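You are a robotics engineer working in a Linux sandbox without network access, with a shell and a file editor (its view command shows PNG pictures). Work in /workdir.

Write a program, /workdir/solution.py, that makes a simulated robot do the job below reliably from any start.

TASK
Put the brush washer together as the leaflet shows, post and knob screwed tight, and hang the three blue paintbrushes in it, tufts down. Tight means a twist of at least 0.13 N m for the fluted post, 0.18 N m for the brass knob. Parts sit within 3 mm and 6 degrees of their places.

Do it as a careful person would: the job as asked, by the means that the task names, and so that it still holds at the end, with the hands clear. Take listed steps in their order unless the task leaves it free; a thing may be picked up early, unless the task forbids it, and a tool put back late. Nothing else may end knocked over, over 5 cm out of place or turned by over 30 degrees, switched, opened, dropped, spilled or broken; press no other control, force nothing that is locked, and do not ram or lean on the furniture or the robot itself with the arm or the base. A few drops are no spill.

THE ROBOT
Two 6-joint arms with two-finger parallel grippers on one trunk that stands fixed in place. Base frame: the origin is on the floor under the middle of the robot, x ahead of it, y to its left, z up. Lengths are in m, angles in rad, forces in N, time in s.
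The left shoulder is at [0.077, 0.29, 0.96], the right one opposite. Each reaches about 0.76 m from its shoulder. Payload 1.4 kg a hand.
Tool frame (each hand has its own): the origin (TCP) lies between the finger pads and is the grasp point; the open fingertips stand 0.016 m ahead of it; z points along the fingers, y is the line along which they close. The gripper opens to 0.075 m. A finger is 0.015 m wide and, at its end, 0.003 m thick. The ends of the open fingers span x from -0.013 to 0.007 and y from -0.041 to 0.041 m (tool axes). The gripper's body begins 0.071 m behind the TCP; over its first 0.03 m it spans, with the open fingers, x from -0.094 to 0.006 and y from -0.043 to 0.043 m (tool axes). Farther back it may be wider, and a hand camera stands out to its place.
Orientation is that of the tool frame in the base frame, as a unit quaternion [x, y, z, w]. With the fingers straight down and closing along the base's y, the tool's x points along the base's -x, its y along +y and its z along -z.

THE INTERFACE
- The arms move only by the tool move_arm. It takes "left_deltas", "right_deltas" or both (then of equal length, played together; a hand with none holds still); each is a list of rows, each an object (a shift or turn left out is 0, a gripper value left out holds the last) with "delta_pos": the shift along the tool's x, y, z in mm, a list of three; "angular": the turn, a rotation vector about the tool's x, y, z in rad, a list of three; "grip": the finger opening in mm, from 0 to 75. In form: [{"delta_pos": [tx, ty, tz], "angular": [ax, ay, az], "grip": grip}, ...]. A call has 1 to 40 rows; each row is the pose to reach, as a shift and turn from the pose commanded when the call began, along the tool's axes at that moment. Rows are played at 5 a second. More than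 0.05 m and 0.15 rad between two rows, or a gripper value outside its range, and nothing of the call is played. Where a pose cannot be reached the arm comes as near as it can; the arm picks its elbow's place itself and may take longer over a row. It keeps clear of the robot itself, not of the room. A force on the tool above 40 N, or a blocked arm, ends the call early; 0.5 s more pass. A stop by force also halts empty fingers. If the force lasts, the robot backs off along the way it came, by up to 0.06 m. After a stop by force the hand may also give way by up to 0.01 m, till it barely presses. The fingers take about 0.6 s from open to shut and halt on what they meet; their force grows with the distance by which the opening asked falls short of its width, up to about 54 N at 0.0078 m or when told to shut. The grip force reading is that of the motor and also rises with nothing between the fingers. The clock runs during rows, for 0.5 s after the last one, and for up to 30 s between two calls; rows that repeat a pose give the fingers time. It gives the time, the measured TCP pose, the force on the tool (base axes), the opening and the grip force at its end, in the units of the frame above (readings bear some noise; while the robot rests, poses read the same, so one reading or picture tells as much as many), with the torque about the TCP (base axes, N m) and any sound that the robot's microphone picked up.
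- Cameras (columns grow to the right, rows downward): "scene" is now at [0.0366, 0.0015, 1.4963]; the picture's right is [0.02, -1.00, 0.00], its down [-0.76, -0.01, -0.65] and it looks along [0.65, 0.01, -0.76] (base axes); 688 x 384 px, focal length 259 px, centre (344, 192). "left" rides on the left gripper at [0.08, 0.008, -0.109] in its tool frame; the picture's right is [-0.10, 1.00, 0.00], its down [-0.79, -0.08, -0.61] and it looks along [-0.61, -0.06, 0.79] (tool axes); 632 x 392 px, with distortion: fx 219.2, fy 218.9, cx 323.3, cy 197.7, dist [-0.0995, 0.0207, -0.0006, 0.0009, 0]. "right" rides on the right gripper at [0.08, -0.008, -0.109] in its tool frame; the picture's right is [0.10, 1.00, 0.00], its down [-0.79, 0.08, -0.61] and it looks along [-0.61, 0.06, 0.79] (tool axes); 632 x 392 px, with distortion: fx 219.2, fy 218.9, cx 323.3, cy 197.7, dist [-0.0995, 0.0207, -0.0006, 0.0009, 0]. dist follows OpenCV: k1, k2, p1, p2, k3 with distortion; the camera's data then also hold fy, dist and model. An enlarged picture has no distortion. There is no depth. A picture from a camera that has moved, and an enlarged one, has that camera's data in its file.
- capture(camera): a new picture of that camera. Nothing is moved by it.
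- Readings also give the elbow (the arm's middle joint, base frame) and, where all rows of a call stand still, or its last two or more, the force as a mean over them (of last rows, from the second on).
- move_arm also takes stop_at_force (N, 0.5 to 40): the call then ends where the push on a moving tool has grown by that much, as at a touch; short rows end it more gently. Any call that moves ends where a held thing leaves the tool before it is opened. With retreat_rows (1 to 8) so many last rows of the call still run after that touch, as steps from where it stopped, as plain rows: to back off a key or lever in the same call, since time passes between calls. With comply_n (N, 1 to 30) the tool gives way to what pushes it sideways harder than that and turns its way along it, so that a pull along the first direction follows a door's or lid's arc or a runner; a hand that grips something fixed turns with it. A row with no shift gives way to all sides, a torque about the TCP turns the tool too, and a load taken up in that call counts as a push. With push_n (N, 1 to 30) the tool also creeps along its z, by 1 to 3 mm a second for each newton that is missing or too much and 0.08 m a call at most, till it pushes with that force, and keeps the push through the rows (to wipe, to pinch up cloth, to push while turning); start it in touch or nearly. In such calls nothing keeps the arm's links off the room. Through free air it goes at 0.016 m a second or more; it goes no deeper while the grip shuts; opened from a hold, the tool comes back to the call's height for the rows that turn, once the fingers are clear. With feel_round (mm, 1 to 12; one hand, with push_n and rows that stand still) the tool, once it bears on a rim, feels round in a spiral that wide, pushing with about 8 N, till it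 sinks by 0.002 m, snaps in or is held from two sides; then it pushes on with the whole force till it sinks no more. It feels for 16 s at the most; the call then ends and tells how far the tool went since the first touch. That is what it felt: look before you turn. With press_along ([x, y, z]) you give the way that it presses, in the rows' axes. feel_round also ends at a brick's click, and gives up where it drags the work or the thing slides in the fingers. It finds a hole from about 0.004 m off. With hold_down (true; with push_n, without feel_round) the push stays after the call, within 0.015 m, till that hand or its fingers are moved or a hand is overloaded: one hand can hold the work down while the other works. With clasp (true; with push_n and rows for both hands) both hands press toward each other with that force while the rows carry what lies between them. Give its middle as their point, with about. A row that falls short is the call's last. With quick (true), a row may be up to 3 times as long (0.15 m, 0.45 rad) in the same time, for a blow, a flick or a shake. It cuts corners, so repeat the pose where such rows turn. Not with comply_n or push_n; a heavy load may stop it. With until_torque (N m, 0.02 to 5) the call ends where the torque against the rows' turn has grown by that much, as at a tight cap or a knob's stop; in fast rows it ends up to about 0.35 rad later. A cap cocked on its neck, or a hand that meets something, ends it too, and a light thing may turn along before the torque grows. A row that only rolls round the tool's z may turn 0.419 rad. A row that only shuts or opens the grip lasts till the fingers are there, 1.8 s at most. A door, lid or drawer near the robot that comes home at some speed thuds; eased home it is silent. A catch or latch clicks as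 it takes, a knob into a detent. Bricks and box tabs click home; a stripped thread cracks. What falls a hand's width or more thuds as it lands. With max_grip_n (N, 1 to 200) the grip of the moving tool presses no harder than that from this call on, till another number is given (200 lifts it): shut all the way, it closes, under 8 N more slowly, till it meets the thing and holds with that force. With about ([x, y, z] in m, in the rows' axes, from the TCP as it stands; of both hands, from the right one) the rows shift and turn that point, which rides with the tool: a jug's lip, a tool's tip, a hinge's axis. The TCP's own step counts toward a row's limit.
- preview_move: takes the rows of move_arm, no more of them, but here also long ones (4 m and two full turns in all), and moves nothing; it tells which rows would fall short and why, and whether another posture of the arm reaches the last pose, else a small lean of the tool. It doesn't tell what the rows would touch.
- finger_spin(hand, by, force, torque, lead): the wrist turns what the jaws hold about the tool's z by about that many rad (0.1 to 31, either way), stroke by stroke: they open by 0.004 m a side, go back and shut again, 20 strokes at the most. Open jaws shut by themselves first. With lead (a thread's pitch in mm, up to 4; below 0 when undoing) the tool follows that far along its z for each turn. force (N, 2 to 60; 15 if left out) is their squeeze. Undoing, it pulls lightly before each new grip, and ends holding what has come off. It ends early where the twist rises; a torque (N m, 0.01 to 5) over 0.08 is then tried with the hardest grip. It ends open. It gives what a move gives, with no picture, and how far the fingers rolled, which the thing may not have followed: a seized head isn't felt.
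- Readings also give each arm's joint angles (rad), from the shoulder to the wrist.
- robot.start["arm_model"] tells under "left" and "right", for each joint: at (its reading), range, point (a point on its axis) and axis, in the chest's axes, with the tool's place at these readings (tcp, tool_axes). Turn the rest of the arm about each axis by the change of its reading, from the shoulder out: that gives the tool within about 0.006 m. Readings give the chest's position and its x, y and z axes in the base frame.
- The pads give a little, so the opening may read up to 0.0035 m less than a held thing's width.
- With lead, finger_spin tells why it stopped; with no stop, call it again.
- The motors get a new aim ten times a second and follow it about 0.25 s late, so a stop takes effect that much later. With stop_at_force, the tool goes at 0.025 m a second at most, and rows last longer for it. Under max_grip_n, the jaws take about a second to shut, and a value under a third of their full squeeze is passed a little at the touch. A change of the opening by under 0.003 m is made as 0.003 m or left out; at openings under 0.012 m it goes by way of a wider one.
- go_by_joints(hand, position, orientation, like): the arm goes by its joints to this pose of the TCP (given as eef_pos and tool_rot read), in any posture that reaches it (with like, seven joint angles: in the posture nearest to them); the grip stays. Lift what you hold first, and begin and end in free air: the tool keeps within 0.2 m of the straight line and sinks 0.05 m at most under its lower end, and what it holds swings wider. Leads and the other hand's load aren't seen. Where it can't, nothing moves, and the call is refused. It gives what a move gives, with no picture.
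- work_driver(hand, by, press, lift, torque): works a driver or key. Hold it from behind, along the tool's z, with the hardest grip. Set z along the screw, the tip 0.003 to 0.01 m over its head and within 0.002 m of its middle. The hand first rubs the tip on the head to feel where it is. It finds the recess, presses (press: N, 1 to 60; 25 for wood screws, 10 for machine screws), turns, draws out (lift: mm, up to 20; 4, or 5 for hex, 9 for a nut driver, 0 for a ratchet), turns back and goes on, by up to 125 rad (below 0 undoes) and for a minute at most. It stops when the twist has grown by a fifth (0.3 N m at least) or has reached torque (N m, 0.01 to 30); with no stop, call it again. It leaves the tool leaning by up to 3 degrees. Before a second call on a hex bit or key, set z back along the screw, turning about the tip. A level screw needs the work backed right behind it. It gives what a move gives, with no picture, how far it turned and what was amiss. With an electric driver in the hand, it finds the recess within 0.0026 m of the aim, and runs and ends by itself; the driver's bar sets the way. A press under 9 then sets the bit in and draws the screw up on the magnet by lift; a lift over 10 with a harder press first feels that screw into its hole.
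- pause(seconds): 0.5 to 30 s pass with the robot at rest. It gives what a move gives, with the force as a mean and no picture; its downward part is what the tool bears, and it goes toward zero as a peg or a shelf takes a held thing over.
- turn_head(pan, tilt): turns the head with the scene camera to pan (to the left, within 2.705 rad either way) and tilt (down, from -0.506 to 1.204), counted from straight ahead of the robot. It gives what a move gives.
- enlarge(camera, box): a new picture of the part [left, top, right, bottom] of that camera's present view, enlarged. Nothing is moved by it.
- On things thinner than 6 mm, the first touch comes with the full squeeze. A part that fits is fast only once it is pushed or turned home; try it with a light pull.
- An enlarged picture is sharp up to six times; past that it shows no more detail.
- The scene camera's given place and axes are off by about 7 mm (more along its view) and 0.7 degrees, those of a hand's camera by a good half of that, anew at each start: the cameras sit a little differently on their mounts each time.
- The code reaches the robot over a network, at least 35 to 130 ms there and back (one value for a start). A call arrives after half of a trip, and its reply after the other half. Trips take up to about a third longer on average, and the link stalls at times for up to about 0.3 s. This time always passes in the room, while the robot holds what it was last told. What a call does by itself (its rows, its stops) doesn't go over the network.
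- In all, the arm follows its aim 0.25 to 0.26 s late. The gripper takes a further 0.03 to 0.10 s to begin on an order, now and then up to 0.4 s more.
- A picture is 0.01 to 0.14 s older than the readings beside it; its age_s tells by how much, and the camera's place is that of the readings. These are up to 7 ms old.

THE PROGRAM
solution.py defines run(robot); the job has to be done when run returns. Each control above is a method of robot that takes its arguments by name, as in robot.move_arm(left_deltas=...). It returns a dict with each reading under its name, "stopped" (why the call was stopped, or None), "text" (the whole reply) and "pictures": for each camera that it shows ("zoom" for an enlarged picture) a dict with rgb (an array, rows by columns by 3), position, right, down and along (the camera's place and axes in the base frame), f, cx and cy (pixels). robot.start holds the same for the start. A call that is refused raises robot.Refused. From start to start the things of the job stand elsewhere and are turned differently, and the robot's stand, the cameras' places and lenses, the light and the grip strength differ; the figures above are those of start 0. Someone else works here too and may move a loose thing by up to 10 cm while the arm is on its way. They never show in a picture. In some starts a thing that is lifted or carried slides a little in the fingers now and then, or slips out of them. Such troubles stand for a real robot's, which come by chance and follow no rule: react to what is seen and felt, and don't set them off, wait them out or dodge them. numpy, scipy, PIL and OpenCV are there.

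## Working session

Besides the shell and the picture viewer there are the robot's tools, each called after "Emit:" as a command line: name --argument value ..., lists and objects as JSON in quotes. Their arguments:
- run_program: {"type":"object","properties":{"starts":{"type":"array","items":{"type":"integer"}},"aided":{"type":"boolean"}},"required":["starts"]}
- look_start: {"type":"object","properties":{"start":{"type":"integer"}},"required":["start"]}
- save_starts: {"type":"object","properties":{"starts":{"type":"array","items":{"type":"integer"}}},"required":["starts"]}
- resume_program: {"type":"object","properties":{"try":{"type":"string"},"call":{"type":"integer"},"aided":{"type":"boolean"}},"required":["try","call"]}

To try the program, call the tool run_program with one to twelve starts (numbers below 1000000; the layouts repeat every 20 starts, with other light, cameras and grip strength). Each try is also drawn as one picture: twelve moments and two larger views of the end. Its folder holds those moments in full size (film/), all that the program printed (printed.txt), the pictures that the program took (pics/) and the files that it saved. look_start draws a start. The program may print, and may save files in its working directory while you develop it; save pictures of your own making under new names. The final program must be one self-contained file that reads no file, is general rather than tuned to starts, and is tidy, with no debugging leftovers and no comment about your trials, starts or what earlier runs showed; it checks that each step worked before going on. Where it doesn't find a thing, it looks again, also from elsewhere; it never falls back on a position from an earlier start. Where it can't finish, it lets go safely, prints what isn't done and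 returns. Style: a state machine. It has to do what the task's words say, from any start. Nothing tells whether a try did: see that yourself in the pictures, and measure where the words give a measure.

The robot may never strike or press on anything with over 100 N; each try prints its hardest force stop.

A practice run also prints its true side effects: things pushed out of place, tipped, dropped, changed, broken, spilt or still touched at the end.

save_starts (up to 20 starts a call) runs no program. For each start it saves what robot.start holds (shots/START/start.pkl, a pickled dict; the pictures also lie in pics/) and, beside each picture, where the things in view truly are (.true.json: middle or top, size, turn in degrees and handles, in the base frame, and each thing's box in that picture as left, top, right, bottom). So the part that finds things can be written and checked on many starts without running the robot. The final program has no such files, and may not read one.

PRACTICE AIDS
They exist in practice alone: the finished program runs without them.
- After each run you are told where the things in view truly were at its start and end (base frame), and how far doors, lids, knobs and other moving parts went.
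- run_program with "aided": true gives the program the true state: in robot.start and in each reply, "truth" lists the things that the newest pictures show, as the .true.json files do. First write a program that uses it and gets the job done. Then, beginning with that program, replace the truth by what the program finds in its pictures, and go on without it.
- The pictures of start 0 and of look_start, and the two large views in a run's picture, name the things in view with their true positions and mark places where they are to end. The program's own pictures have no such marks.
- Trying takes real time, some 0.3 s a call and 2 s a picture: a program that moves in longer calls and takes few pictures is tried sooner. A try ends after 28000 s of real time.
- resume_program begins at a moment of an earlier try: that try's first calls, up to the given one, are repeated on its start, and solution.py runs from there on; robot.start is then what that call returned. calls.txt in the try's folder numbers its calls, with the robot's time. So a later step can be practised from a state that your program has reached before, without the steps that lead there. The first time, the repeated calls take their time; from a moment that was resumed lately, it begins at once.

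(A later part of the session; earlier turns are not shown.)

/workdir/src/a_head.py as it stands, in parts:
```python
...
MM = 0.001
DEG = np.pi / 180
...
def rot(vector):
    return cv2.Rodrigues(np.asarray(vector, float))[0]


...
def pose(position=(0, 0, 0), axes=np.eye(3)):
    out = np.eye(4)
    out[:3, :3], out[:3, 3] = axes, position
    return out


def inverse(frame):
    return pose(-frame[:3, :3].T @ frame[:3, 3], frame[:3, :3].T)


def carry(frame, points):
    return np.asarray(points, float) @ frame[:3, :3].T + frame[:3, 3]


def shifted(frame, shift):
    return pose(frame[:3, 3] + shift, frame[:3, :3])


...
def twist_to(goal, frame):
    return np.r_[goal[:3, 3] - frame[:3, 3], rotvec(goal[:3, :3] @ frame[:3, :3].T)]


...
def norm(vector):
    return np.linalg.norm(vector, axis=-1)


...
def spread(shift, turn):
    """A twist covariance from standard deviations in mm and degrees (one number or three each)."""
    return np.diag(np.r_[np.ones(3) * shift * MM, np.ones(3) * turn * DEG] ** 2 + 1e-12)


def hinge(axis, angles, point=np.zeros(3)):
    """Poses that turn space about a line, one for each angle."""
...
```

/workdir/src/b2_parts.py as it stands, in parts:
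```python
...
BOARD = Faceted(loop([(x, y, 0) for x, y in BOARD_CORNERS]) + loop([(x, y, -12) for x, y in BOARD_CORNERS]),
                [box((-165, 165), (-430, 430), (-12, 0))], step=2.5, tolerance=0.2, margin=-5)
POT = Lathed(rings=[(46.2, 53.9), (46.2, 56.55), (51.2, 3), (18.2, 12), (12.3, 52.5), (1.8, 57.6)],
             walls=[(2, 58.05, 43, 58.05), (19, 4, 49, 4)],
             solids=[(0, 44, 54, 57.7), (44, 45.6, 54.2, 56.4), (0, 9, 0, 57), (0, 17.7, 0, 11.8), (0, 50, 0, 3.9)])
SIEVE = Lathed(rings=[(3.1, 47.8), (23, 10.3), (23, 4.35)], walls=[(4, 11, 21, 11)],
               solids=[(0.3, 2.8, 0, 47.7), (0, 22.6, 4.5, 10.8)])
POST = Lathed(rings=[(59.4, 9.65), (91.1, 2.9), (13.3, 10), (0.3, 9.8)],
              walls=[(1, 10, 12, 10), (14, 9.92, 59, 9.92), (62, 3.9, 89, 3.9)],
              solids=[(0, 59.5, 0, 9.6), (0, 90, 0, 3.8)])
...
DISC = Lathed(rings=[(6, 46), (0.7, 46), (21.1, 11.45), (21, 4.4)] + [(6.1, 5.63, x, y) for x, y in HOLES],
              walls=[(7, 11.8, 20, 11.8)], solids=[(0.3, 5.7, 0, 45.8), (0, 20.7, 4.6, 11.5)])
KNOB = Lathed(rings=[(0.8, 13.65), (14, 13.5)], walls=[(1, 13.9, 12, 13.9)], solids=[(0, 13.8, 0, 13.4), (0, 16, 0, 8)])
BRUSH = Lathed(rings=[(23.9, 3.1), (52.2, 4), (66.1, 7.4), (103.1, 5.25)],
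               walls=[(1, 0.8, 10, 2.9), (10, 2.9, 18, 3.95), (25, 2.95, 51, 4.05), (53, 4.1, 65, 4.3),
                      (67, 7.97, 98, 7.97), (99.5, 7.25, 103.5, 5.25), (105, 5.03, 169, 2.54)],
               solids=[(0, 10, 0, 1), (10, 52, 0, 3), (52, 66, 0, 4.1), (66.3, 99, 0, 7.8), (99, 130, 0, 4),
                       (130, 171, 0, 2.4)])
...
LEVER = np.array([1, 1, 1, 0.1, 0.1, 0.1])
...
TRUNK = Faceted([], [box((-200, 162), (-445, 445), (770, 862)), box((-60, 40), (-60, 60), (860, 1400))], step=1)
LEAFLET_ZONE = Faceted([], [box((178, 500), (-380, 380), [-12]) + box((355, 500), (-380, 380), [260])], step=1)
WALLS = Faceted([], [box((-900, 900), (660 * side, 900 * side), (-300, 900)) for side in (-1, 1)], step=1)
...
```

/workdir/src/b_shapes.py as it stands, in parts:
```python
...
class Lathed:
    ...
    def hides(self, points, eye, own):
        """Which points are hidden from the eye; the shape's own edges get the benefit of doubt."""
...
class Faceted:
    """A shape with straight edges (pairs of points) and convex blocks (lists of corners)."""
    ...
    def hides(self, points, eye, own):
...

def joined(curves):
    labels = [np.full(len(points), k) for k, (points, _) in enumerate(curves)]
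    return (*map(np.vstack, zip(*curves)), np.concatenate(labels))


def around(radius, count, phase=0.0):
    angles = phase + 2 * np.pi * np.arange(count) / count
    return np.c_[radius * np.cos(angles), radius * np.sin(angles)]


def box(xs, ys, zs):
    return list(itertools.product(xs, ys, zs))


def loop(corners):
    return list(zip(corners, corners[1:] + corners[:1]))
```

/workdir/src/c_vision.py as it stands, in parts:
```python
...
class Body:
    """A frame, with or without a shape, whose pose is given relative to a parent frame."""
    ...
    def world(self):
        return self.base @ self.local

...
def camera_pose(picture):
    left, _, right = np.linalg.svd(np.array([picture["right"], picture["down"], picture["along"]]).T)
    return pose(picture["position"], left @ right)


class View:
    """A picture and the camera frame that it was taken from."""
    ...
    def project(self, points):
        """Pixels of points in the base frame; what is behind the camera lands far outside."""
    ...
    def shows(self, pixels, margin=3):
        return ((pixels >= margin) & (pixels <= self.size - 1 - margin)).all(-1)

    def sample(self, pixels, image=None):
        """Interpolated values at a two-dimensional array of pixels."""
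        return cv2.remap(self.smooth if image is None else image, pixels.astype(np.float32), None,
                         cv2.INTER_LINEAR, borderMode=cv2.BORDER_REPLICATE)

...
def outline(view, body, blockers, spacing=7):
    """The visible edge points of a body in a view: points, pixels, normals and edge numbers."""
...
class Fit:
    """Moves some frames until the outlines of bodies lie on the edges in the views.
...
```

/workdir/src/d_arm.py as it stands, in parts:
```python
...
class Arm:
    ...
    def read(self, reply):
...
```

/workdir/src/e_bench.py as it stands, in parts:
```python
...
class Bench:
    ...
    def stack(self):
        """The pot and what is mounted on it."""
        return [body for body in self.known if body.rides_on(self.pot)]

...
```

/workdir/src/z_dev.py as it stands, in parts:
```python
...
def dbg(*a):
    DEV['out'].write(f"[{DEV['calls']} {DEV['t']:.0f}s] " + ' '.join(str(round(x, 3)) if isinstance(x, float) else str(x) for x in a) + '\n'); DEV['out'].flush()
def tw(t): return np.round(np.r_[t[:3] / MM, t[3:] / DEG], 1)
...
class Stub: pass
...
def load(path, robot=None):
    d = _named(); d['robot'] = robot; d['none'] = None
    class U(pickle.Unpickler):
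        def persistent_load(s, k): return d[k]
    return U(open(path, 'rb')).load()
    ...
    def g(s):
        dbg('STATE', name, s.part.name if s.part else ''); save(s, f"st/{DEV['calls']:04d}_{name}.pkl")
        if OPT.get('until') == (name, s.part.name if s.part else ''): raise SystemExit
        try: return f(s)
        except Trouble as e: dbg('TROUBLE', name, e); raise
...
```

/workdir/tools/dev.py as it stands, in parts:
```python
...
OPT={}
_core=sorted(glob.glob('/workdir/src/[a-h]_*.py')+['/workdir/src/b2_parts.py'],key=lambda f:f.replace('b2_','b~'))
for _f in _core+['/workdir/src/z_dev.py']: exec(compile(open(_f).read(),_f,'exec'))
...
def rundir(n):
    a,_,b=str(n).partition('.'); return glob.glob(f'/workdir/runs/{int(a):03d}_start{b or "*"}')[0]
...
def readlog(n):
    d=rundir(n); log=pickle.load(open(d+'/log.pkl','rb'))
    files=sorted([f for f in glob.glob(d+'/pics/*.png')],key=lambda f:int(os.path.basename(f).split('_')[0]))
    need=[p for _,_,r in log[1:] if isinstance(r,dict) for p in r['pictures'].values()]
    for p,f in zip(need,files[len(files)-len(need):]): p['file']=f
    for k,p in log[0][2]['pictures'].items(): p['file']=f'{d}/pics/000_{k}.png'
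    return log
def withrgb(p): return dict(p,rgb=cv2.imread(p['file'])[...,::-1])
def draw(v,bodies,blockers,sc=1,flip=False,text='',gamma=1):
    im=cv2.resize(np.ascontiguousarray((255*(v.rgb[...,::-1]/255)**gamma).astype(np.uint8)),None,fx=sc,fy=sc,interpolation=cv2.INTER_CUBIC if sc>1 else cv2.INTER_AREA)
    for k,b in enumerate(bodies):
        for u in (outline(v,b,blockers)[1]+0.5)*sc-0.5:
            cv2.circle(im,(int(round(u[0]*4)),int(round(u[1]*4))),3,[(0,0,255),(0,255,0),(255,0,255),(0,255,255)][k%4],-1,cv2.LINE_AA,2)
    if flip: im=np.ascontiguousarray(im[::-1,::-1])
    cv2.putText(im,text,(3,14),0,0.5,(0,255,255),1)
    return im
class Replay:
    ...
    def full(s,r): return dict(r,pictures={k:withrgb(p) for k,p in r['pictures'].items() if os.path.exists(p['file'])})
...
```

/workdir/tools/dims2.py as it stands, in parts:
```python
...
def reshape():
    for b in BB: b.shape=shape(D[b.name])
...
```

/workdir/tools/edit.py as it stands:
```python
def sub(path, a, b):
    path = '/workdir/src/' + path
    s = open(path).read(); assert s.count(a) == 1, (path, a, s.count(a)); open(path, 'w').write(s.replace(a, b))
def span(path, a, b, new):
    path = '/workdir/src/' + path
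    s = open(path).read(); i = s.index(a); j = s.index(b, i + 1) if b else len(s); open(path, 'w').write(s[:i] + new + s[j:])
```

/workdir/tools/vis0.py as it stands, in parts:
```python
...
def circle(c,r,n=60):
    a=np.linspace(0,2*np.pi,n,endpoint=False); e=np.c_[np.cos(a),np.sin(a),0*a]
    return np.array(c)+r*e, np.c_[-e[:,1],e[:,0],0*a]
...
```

View /workdir/v/a.png

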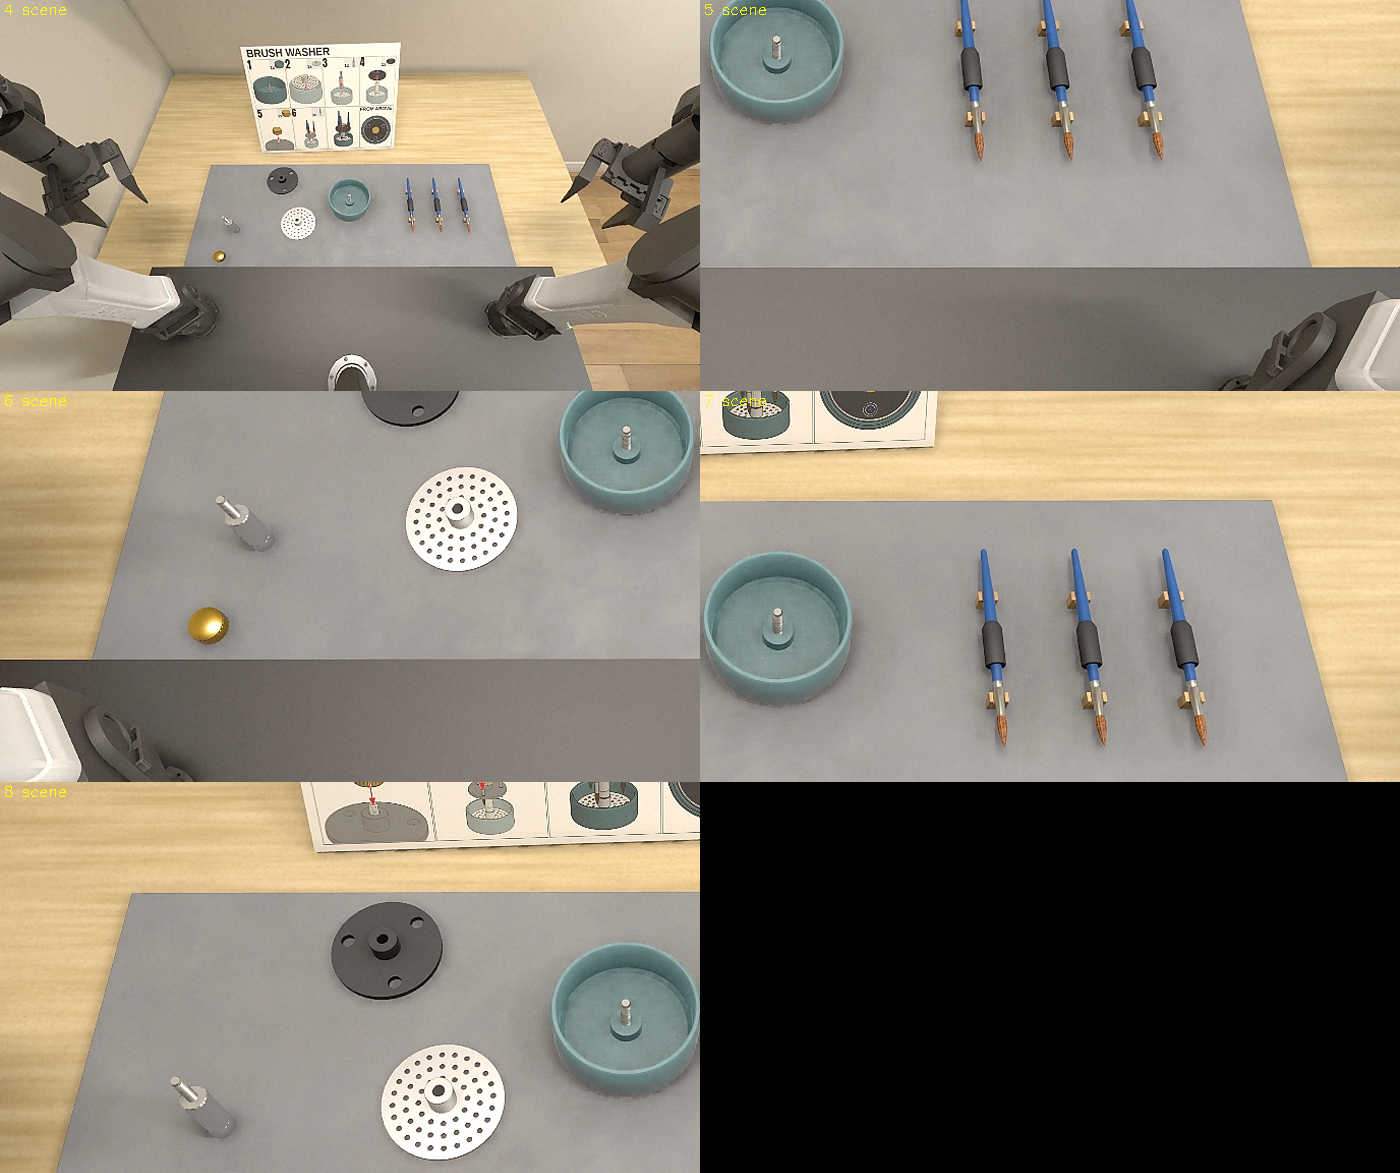

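```bash
cd /workdir && cat > tools/slab2.py <<'E'
exec(open('/workdir/tools/dev.py').read())
OPT['fits']=0
for n in ['16.104','16.107','16.109','16.111','16.114','16.116','15.8','15.15','13.5','12']:
    log=readlog(n); p=withrgb(log[4][2]['pictures']['scene']); head=Body(camera_pose(p)); h0=head.local
    views=[View(p,head)]+[View(withrgb(log[k][2]['pictures']['zoom']),head) for k in range(5,9)]
    c=[t for t in log[4][2]['truth'] if 'post' in t['name']][0]['centre']
    pot=Body(pose([c[0]+.08,c[1]-.31,.742]),POT); board=Body(shifted(pot.local,[-.03,0,0]),BOARD); trunk=Body(np.eye(4),TRUNK)
    post=Body(pose([c[0],c[1],.742]),POST)
    br=[Body(pose(pot.position+[-0.096,y,0.0163],rot(Y*90*DEG)),BRUSH) for y in (-.17,-.245,-.32)]
    B=[board,pot,post,*br]
    Fit(views[:1],B,{head:spread(10,.8)},B+[trunk]); f=Fit(views,B,{head:spread(5,.4)},B+[trunk])
    out=[]
    for line,sp in ((((160,-400,860),(160,400,860)),(5,0,0)),(((160,440,860),(120,440,860)),(0,5,0)),(((160,-440,860),(120,-440,860)),(0,5,0))):
        e=Body(np.eye(4),Faceted([line],[],2.5)); g=Fit(views,[e],{e:spread(sp,(0,0,.3*(sp[0]>0)))},[]); out.append((tw(twist_to(e.local,np.eye(4)))[[0,1,5]],round(g.support[e],2)))
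    print(n,p['f'],tw(twist_to(head.local,h0)),[round(f.support[b],2) for b in B],*out)
E
python3 tools/slab2.py
```

```text
16.104 275.3 [  1.5   0.3 -11.5   0.3  -0.2   0. ] [1.0, 0.91, 0.86, 0.86, 0.88, 0.87] (array([2.4, 0. , 0. ]), 1.0) (array([-0. , -7.7, -0. ]), 0.33) (array([-0. ,  8.2,  0. ]), 0.67)
16.107 298.8 [ 4.4 -1.3  6.8  1.   0.3 -0.2] [1.0, 0.9, 0.79, 0.91, 0.88, 0.86] (array([ 2.4, -0. , -0. ]), 1.0) (array([-0. , -8.3, -0. ]), 0.58) (array([-0.,  8.,  0.]), 0.67)
16.109 229.0 [-5.4 -8.3 -2.5  0.1 -0.1  0.2] [0.99, 0.9, 0.79, 0.91, 0.88, 0.91] (array([ 2.2, -0. , -0. ]), 1.0) (array([-0. , -7.6, -0. ]), 0.33) (array([-0. ,  7.1,  0. ]), 0.33)
16.111 312.6 [ 1.3  2.4  0.9 -0.3 -0.  -0.4] [1.0, 0.87, 0.74, 0.84, 0.84, 0.81] (array([ 2.5, -0. , -0. ]), 1.0) (array([-0. , -8.2, -0. ]), 0.42) (array([-0. ,  8.1,  0. ]), 0.67)
16.114 301.9 [-9.2  8.2 16.  -0.8 -1.1 -0.2] [0.95, 0.92, 0.75, 0.88, 0.91, 0.86] (array([ 2.4, -0. , -0. ]), 0.98) (array([-0., -8., -0.]), 0.33) (array([-0. ,  7.5,  0. ]), 0.33)
16.116 299.5 [-3.4  2.2 -3.1 -0.6 -0.6  0.1] [1.0, 0.89, 0.87, 0.89, 0.86, 0.89] (array([2.3, 0. , 0. ]), 1.0) (array([-0. , -8.3, -0. ]), 0.42) (array([0. , 0.2, 0. ]), 0.0)
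15.8 306.5 [-5.5  0.8 11.4  0.5  0.1 -0.6] [0.99, 0.91, 0.72, 0.85, 0.85, 0.87] (array([2.4, 0. , 0. ]), 1.0) (array([-0. , -7.9, -0. ]), 0.33) (array([-0. ,  8.1,  0. ]), 0.5)
15.15 304.5 [ 1.2  5.5  0.7  0.1 -0.4  0.7] [0.96, 0.86, 0.65, 0.85, 0.86, 0.86] (array([ 2.,  0., -0.]), 0.96) (array([-0. , -1.3, -0. ]), 0.33) (array([-0. ,  8.2,  0. ]), 0.67)
13.5 244.9 [-13.9   7.8  13.6   0.3   0.4  -0.1] [0.95, 0.9, 0.74, 0.83, 0.84, 0.81] (array([2.5, 0. , 0. ]), 0.99) (array([-0. , -6.7, -0. ]), 0.67) (array([-0.,  8.,  0.]), 0.42)
12 295.7 [-6.1 -3.1  5.8 -0.1  0.2  0.1] [0.99, 0.89, 0.74, 0.85, 0.85, 0.87] (array([ 2.2, -0. , -0. ]), 0.97) (array([-0. , -7.9, -0. ]), 0.33) (array([-0. ,  7.6,  0. ]), 0.33)
```

```bash
cd /workdir && cp -r src old/src_b && python3 - <<'E'
exec(open('tools/edit.py').read())
span('b2_parts.py','TRUNK = ','LEAFLET_ZONE','''TRUNK = Faceted(loop([(100, 425, 870), (160.4, 425, 870), (160.4, -425, 870), (100, -425, 870)])[:3],
                [box((-200, 160.4), (-425, 425), (770, 870)), box((-60, 40), (-60, 60), (860, 1400))],
                step=2.5, tolerance=0.4)
''')
open('src/c_vision.py','a').write('''

class Search:
    """Rates many poses of a shape at once, by the edges in a view that nothing known accounts for."""

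    def __init__(self, view, known):
        self.view = view
        fresh = np.ones(view.rgb.shape[:2], np.float32)
        for body in known:
            for pixel in outline(view, body, known, 3)[1]:
                cv2.circle(fresh, pixel.round().astype(int).tolist(), 4, 0, -1)
        down, right = np.gradient(view.smooth, axis=(0, 1))
        slopes = [norm(x * right + y * down) for x, y in around(1, 16)[:8].tolist()]
        floor = 1.5 * view.grain + 0.02 * view.smooth.mean(-1)
        maps = []
        for across, along in zip(slopes, slopes[4:] + slopes[:4]):
            clear = np.maximum(across - 1.5 * along - 0.7 * view.grain, 0)
            near = cv2.dilate(fresh * clear / (clear + floor), np.ones((3, 3)))
            maps.append(near - cv2.blur(near, (31, 31)))
        self.maps = np.pad(np.array(maps)[:, 1:-1, 1:-1], ((0, 0), (1, 1), (1, 1)))
        self.busy = cv2.blur(self.maps.max(0) ** 2, (31, 31))

    def lively(self, points, count):
        """Those points, at most so many, that have the most edges round them."""
        pixels = self.view.project(points)
        busy = self._read(self.busy[None], 0, pixels) * self.view.shows(pixels)
        return points[np.argsort(-busy)[:min(count, (busy > 0).sum())]]

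    def _read(self, maps, layer, pixels):
        column, row = np.moveaxis((pixels.clip(0, self.view.size - 1) + 0.5).astype(int), -1, 0)
        return maps[layer, row, column]

    def _rate(self, shape, stance, spots):
        """The best of some neighbouring spots for one stance, with their scores."""
        middle = spots.mean(0)
        ghost = Body(shifted(stance, middle), shape)
        points, _, normals, _ = outline(self.view, ghost, [ghost], 4)
        layers = (np.arctan2(normals[:, 1], normals[:, 0]) * 8 / np.pi).round().astype(int) % 8
        for count, keep in ((24, 200), (120, 12)):
            step = len(points) // count + 1
            pixels = self.view.project(points[::step] + (spots - middle)[:, None])
            scores = step * self._read(self.maps, layers[::step], pixels).sum(1)
            best = np.argsort(-scores)[:keep]
            spots, scores = spots[best], scores[best]
        return [(score, shifted(stance, spot)) for score, spot in zip(scores, spots)]

    def best(self, shape, stances, spots, count):
        """The best poses, all different, among some stances shifted to some spots."""
        tiles = (spots[:, :2] // 0.16) @ [1, 100]
        rated = [result for tile in np.unique(tiles) for stance in stances
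                 for result in self._rate(shape, stance, spots[tiles == tile])]
        rated.sort(key=lambda result: -result[0])
        poses = []
        self.scores = []
        for score, frame in rated[:400]:
            if len(poses) < count and all(norm(twist_to(frame, other) * LEVER) > 15 * MM for other in poses):
                poses.append(frame)
                self.scores.append(score)
        return poses

''')
span('b_shapes.py','def joined','def around','''def joined(curves):
    curves = [(np.zeros((0, 3)),) * 2, *curves]
    labels = [np.full(len(points), k) for k, (points, _) in enumerate(curves)]
    return (*map(np.vstack, zip(*curves)), np.concatenate(labels))


''')
E
cat > tools/find0.py <<'E'
exec(open('/workdir/tools/dev.py').read())
OPT['fits']=0
def mosaic(wide,zs):
    k=1100/wide.focal[0]; lo=np.array([130,120]); size=((np.array([560,310])-lo)*k).astype(int)
    c=(wide.centre+.5-lo)*k; im=np.zeros((size[1],size[0],3),np.uint8)
    for v in [wide]+zs:
        s=1100/v.focal[0]; M=np.c_[np.eye(2)*s,(c-.5)-s*v.centre]
        w=cv2.warpAffine(np.ascontiguousarray(v.rgb),M,tuple(size),flags=cv2.INTER_CUBIC,borderMode=cv2.BORDER_REPLICATE); m=cv2.warpAffine(np.ones(v.rgb.shape[:2],np.uint8),M,tuple(size),flags=cv2.INTER_NEAREST)>0; im[m]=w[m]
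    return View(dict(rgb=im,f=1100,cx=c[0],cy=c[1]),wide.camera)
def lattice(xs,ys,zs,step): return np.stack(np.meshgrid(*[np.arange(min(a),max(a)+.01,step) for a in (xs,ys,zs)]),-1).reshape(-1,3)*MM
for n in sys.argv[1:]:
    log=readlog(n); p=withrgb(log[4][2]['pictures']['scene']); head=Body(camera_pose(p)); wide=View(p,head)
    c=[t for t in log[4][2]['truth'] if 'post' in t['name']][0]['centre']
    trunk=Body(np.eye(4),TRUNK); board=Body(np.eye(4),BOARD); t=time.time()
    s=Search(wide,[]); P=s.best(BOARD,hinge(Z,np.arange(-15,16)*DEG),lattice((250,650),(-250,250),[742],6),4)
    board.local=P[0]; f=Fit([wide],[board,trunk],{head:spread(10,.8),board:spread((12,12,1),(.02,.02,1))},[board,trunk])
    print(n,'board',np.array(s.scores),tw(twist_to(board.local,pose([c[0]+.05,c[1]-.31,.742]))),f.support[board],f.support[trunk],f'{time.time()-t:.1f}s')
    v=mosaic(wide,[View(withrgb(log[k][2]['pictures']['zoom']),head) for k in range(5,9)])
    f=Fit([wide,v],[board,trunk],{head:spread(5,.4),board:spread((5,5,1),(.02,.02,.5))},[board,trunk]); print(tw(twist_to(board.local,pose([c[0]+.05,c[1]-.31,.742]))),'grain',wide.grain,v.grain)
    known=[board,trunk]
    for name,shape in [('pot',POT),('sieve',SIEVE),('disc',DISC),*[('brush',BRUSH)]*4,('knob',KNOB),('post',POST),('post',POST)]:
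        t=time.time(); s=Search(v,known); t1=time.time()-t
        if shape is BRUSH: st=hinge(Z,np.arange(0,360,3)*DEG)@hinge(Y,90*DEG)@pose(-shape.height/2*Z); h=16.3
        else: st=[pose(-shape.height/2*Z)]; h=shape.height/2/MM
        spots=s.lively(carry(board.world,lattice((-200,200),(-600,600),[h],2)),15000)
        P=s.best(shape,st,spots,4); t2=time.time()-t; R=[]
        for q in P:
            b=Body(q,shape); f=Fit([v],[b],{b:spread((2,2,.3),(.3,.3,2))},known+[b],rounds=(1,.3,0)); R.append((f.merit[b],f.support[b],b))
        best=max(R,key=lambda r:r[0]); 
        if best[1]>.55: known.append(best[2])
        print('  ',name,np.round(s.scores),' '.join(f'{m:.0f}/{u:.2f}' for m,u,b in R),best[2].position/MM,f'{t1:.1f} {t2:.1f} {time.time()-t:.1f}s')
    cv2.imwrite('/workdir/v/a.png',draw(v,known,known))
E
python3 tools/find0.py 16.109 16.104
```

```text
16.109 board [103.23  69.37  68.24  66.71] [ 9.   6.2  0.  -0.   0.  -0.1] 1.0 0.0 1.2s
[ 7.3  5.8 -0.   0.  -0.  -0.1] grain 1.6686531543731689 1.2213329315185546
   pot [138.  42.  41.  36.] 94/0.91 1/0.28 -24/0.11 -17/0.19 [477.25 111.02 741.97] 0.7 0.8 0.9s
   sieve [69. 58. 19. 17.] 55/0.99 19/0.64 -7/0.14 0/0.33 [348.15 178.29 741.93] 0.5 0.6 0.6s
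   disc [83. 23. 18. 18.] 57/0.84 -0/0.36 0/0.32 -10/0.18 [522.92 310.99 741.99] 0.5 0.6 0.6s
   brush [51. 50. 50. 43.] 40/0.97 35/0.92 37/0.88 19/0.67 [ 380.11 -209.07  758.29] 0.4 11.6 11.6s
   brush [50. 50. 41. 40.] 37/0.88 35/0.92 17/0.70 16/0.75 [ 380.36 -133.95  758.28] 0.6 11.5 11.6s
   brush [50. 41. 27. 26.] 35/0.92 17/0.70 12/0.58 13/0.56 [380.52 -58.97 758.3 ] 0.5 11.4 11.5s
   brush [22. 22. 22. 21.] 8/0.68 13/0.61 9/0.66 12/1.00 [642.73 145.29 758.3 ] 0.5 10.9 11.0s
   knob [27. 11. 10.  9.] 18/0.97 1/0.30 0/0.35 1/0.32 [314.74 401.32 741.97] 0.5 0.5 0.6s
   post [38. 22. 17. 15.] 21/0.83 5/0.31 3/0.29 1/0.28 [397.77 421.17 741.98] 0.4 0.5 0.6s
   post [22. 16. 15. 13.] 5/0.31 3/0.29 1/0.28 1/0.42 [396.7  652.8  741.98] 0.4 0.5 0.6s
16.104 board [136.73 116.57 115.2  114.57] [ 0.6 -0.4  0.1 -0.   0.  -0. ] 0.9855072463768116 0.3620689655172414 1.1s
[ 0.3 -0.6  0.1 -0.  -0.  -0.1] grain 1.3487881660461425 1.17504825592041
   pot [145.  45.  38.  34.] 121/0.92 -11/0.20 -13/0.19 -25/0.10 [370.48   4.2  742.01] 0.3 0.4 0.5s
   sieve [83. 66. 21. 16.] 56/1.00 19/0.63 0/0.33 -1/0.20 [310.52 146.24 741.98] 0.3 0.4 0.4s
   disc [96. 25. 23. 22.] 60/0.81 -10/0.13 -6/0.14 -1/0.19 [445.8  204.3  741.99] 0.3 0.4 0.4s
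   brush [54. 53. 53. 44.] 45/0.90 43/0.90 42/0.91 18/0.68 [ 274.03 -315.72  758.36] 0.3 9.2 9.3s
   brush [53. 53. 43. 43.] 43/0.90 42/0.91 18/0.68 19/0.65 [ 274.12 -240.76  758.35] 0.3 9.0 9.0s
   brush [53. 44. 31. 30.] 42/0.91 19/0.65 12/0.92 5/0.41 [ 274.1  -165.81  758.37] 0.3 9.0 9.1s
   brush [36. 35. 32. 31.] 3/0.48 13/0.92 2/0.38 13/0.92 [ 274.35 -315.61  758.35] 0.3 9.3 9.4s
   knob [28. 13. 12. 12.] 12/1.00 0/0.35 0/0.00 0/0.00 [215.48 342.45 742.05] 0.3 0.4 0.4s
   post [40. 18. 15. 14.] 19/0.85 0/0.00 0/0.00 0/0.00 [290.68 314.24 742.05] 0.3 0.4 0.4s
   post [18. 15. 15. 14.] 0/0.00 0/0.00 0/0.00 -2/0.19 [ 149.86 -433.45  742.06] 0.3 0.4 0.4s
```

```bash
cd /workdir && cat > /tmp/d.py <<'E'
exec(open('/workdir/tools/dev.py').read())
log=readlog('16.109'); p=withrgb(log[4][2]['pictures']['scene']); head=Body(camera_pose(p)); wide=View(p,head)
trunk=Body(np.eye(4),TRUNK,name='trunk'); board=Body(pose([.447,.111,.742]),BOARD,name='board')
print(head.position)
print(len(outline(wide,trunk,[])[0]),len(outline(wide,trunk,[trunk])[0]),len(outline(wide,trunk,[board])[0]))
f=Fit([wide],[board,trunk],{head:spread(10,.8),board:spread((12,12,1),(.02,.02,1))},[board,trunk])
cv2.imwrite('/workdir/v/a.png',draw(wide,[board,trunk],[board,trunk],2))
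E
python3 /tmp/d.py
```

```text
[0.02 0.   1.48]
53 0 53
[0 0s]    fit [0] tool[-1.1 -0.5 -3.4  0.1 -0.3  0.1] board[ 1.5  0.7  0.  -0.   0.  -0.1] boa:1.00/126 0.0s
```

View /workdir/v/a.png

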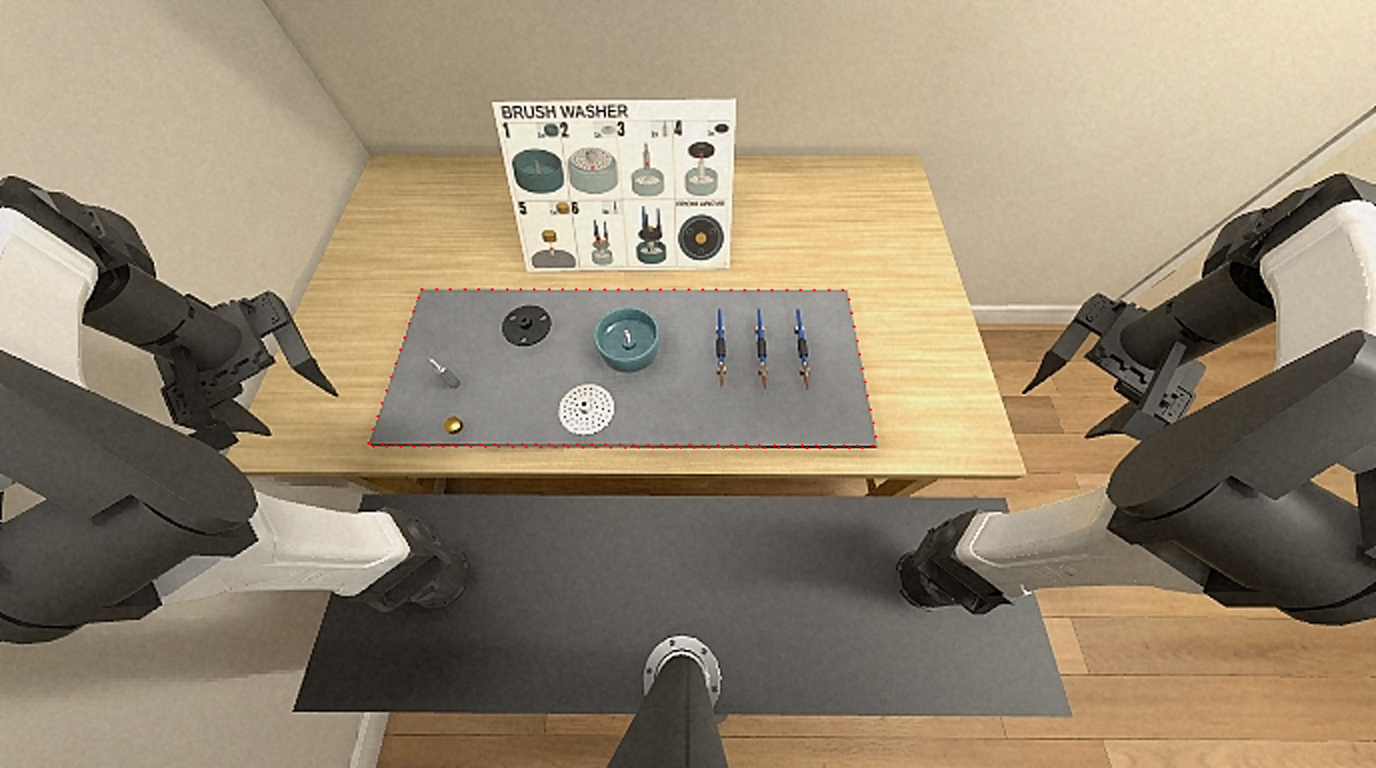

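```bash
cd /workdir && sed -i 's/for line,sp in .*/for line,sp in ((((160,-400,870),(160,400,870)),(5,0,0)),(((-42,-400,870),(-42,400,870)),(12,0,0)),(((0,425,870),(-35,425,870)),(0,3,0)),(((0,-425,870),(-35,-425,870)),(0,3,0))):/; s/,\[round(f.support\[b\],2) for b in B\]//' tools/slab2.py && python3 tools/slab2.py | sed 's/array//g'
```

```text
16.104 275.3 [  1.5   0.3 -11.5   0.3  -0.2   0. ] (([0.1, 0. , 0. ]), 1.0) (([ 6.6, -0. , -0. ]), 0.03) (([ 0. , -0.7,  0. ]), 1.0) (([ 0. ,  0.4, -0. ]), 1.0)
16.107 298.8 [ 4.4 -1.4  6.8  1.   0.3 -0.2] (([ 0.2, -0. , -0. ]), 1.0) (([0., 0., 0.]), 0.0) (([ 0. , -0.6,  0. ]), 1.0) (([ 0. ,  0.2, -0. ]), 1.0)
16.109 229.0 [-5.4 -8.3 -2.5  0.1 -0.1  0.2] (([-0.2,  0. , -0. ]), 1.0) (([3., 0., 0.]), 0.08) (([ 0. , -0.9,  0. ]), 1.0) (([-0. ,  0.5, -0. ]), 1.0)
16.111 312.6 [ 1.3  2.4  0.8 -0.3 -0.  -0.4] (([ 0.2, -0. , -0. ]), 0.99) (([0., 0., 0.]), 0.0) (([0., 0., 0.]), 0.0) (([-0. ,  0.3,  0. ]), 1.0)
16.114 301.9 [-9.2  8.2 16.  -0.8 -1.1 -0.2] (([ 0., -0., -0.]), 1.0) (([0., 0., 0.]), 0.0) (([ 0. , -0.5,  0. ]), 1.0) (([ 0. ,  0.6, -0. ]), 1.0)
16.116 299.5 [-3.4  2.2 -3.1 -0.6 -0.6  0.1] (([-0.1, -0. ,  0. ]), 1.0) (([0., 0., 0.]), 0.0) (([ 0. , -0.6,  0. ]), 1.0) (([-0. ,  0.6,  0. ]), 1.0)
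15.8 306.5 [-5.5  0.8 11.4  0.5  0.1 -0.6] (([0., 0., 0.]), 1.0) (([0., 0., 0.]), 0.0) (([ 0. , -0.5,  0. ]), 1.0) (([-0. ,  0.1, -0. ]), 1.0)
15.15 304.5 [ 1.2  5.5  0.7  0.1 -0.4  0.7] (([-0.3, -0. ,  0. ]), 0.98) (([0., 0., 0.]), 0.0) (([ 0. , -0.9,  0. ]), 1.0) (([0., 0., 0.]), 0.0)
13.5 244.9 [-13.9   7.8  13.6   0.3   0.4  -0.1] (([0.1, 0. , 0. ]), 0.98) (([-3.6, -0. ,  0. ]), 0.04) (([ 0. , -0.7,  0. ]), 1.0) (([-0. ,  0.1, -0. ]), 1.0)
12 295.7 [-6.1 -3.1  5.8 -0.1  0.2  0.1] (([ 0.,  0., -0.]), 1.0) (([ 1.5, -0. , -0. ]), 0.03) (([ 0. , -0.8,  0. ]), 1.0) (([-0. ,  0.4, -0. ]), 1.0)
```

```bash
cd /workdir && cat > /tmp/d.py <<'E'
exec(open('/workdir/tools/dev.py').read())
OPT['fits']=0
def lattice(xs,ys,zs,step): return np.stack(np.meshgrid(*[np.arange(min(a),max(a)+.01,step) for a in (xs,ys,zs)]),-1).reshape(-1,3)*MM
M={id(SIEVE):('sieve',3,20),id(DISC):('disc',6,17),id(KNOB):('knob',8,7),id(POST):('post',45,4),id(BRUSH):('brush',115,1.5),id(POT):('pot',25,30)}
R=collections.defaultdict(list)
for n in ['16.104','16.107','16.109','16.111','16.114','16.116','15.8','15.15','13.5','13.14','12','14.8']:
    log=readlog(n)
    for s in load(rundir(n)+'/views.pkl'):
        if s.number>30 or s.number<4: continue
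        if s.number==4: st=s.state
        cam=log[s.number][1]['camera']; state=st if cam=='scene' else s.state
        B=[Body(w,sh) for sh,w,f in state[1]]; bo=[b for b in B if b.shape is BOARD]
        if not bo or s.number==4: continue
        v=View(withrgb(list(log[s.number][2]['pictures'].values())[0]),Body(state[0]))
        px=v.project(carry(bo[0].world,lattice((-150,150),(-410,410),[0],20))); px=px[v.shows(px)]
        if len(px)<10: continue
        grey=np.median(v.sample(px[None])[0],0)
        for b in B:
            if id(b.shape) not in M: continue
            name,z,r=M[id(b.shape)]; P=carry(b.world,[0,0,z*MM])+around(r*MM,6)@v.camera.world[:3,:2].T; px=v.project(P)
            if not v.shows(px).all() or any(o.shape.hides(carry(inverse(o.world),P),carry(inverse(o.world),v.camera.position),False).any() for o in B if o is not b): continue
            R[name,cam=='scene'].append(np.median(np.log((v.sample(px[None])[0]+1)/grey),0))
for k in sorted(R):
    a=np.array(R[k]); print(k,len(a),'bright',np.percentile(a.mean(1),[0,10,50,90,100]),'r-b',np.percentile(a[:,0]-a[:,2],[0,10,50,90,100]))
import re
S=collections.defaultdict(list)
for f in glob.glob('/workdir/runs/01[2-5]*/dbg.txt'):
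    for l in open(f):
        if '   fit' in l and 'tool[' in l:
            for n,s,c in re.findall(r'(\w+):([\d.]+)/(\d+)',l):
                if int(c)>=20: S[n].append(float(s))
for k in S: print(k,len(S[k]),np.percentile(S[k],[0,1,5,20,50,100]))
E
python3 /tmp/d.py
```

```text
('brush', False) 46 bright [-0.72 -0.63 -0.47 -0.28 -0.22] r-b [-1.2  -1.16 -1.   -0.38 -0.26]
('brush', True) 72 bright [-0.67 -0.52 -0.45 -0.38 -0.31] r-b [-1.34 -1.25 -1.2  -1.16 -1.13]
('disc', False) 7 bright [-0.99 -0.98 -0.93 -0.74 -0.74] r-b [0.03 0.04 0.06 0.1  0.1 ]
('disc', True) 13 bright [-0.88 -0.85 -0.78 -0.75 -0.74] r-b [0.03 0.03 0.05 0.07 0.08]
('knob', False) 18 bright [-0.8  -0.68 -0.45 -0.11 -0.03] r-b [0.86 0.92 1.26 1.61 1.64]
('knob', True) 18 bright [-0.54 -0.48 -0.23 -0.08 -0.07] r-b [1.05 1.19 1.32 1.5  1.64]
('post', False) 23 bright [-0.23 -0.19 -0.11  0.13  0.56] r-b [-0.02  0.01  0.06  0.11  0.14]
('post', True) 24 bright [-0.16 -0.13 -0.04  0.18  0.22] r-b [-0.01 -0.01  0.03  0.05  0.06]
('pot', False) 18 bright [-0.66 -0.6  -0.26 -0.15 -0.09] r-b [-0.37 -0.31 -0.28 -0.24 -0.21]
('pot', True) 48 bright [-0.34 -0.29 -0.19 -0.13 -0.09] r-b [-0.31 -0.29 -0.24 -0.21 -0.2 ]
('sieve', True) 9 bright [0.05 0.19 0.36 0.5  0.59] r-b [-0.03 -0.02 -0.01  0.08  0.08]
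boa 406 [0.74 0.79 0.95 0.99 1.   1.  ]
pot 376 [0.18 0.48 0.55 0.62 0.7  0.93]
sie 284 [0.05 0.28 0.65 0.74 0.9  1.  ]
pos 280 [0.03 0.06 0.08 0.13 0.52 0.94]
dis 389 [0.31 0.58 0.7  0.75 0.88 1.  ]
bru 525 [0.43 0.48 0.55 0.63 0.73 1.  ]
kno 155 [0.35 0.64 0.72 0.76 0.84 1.  ]
```

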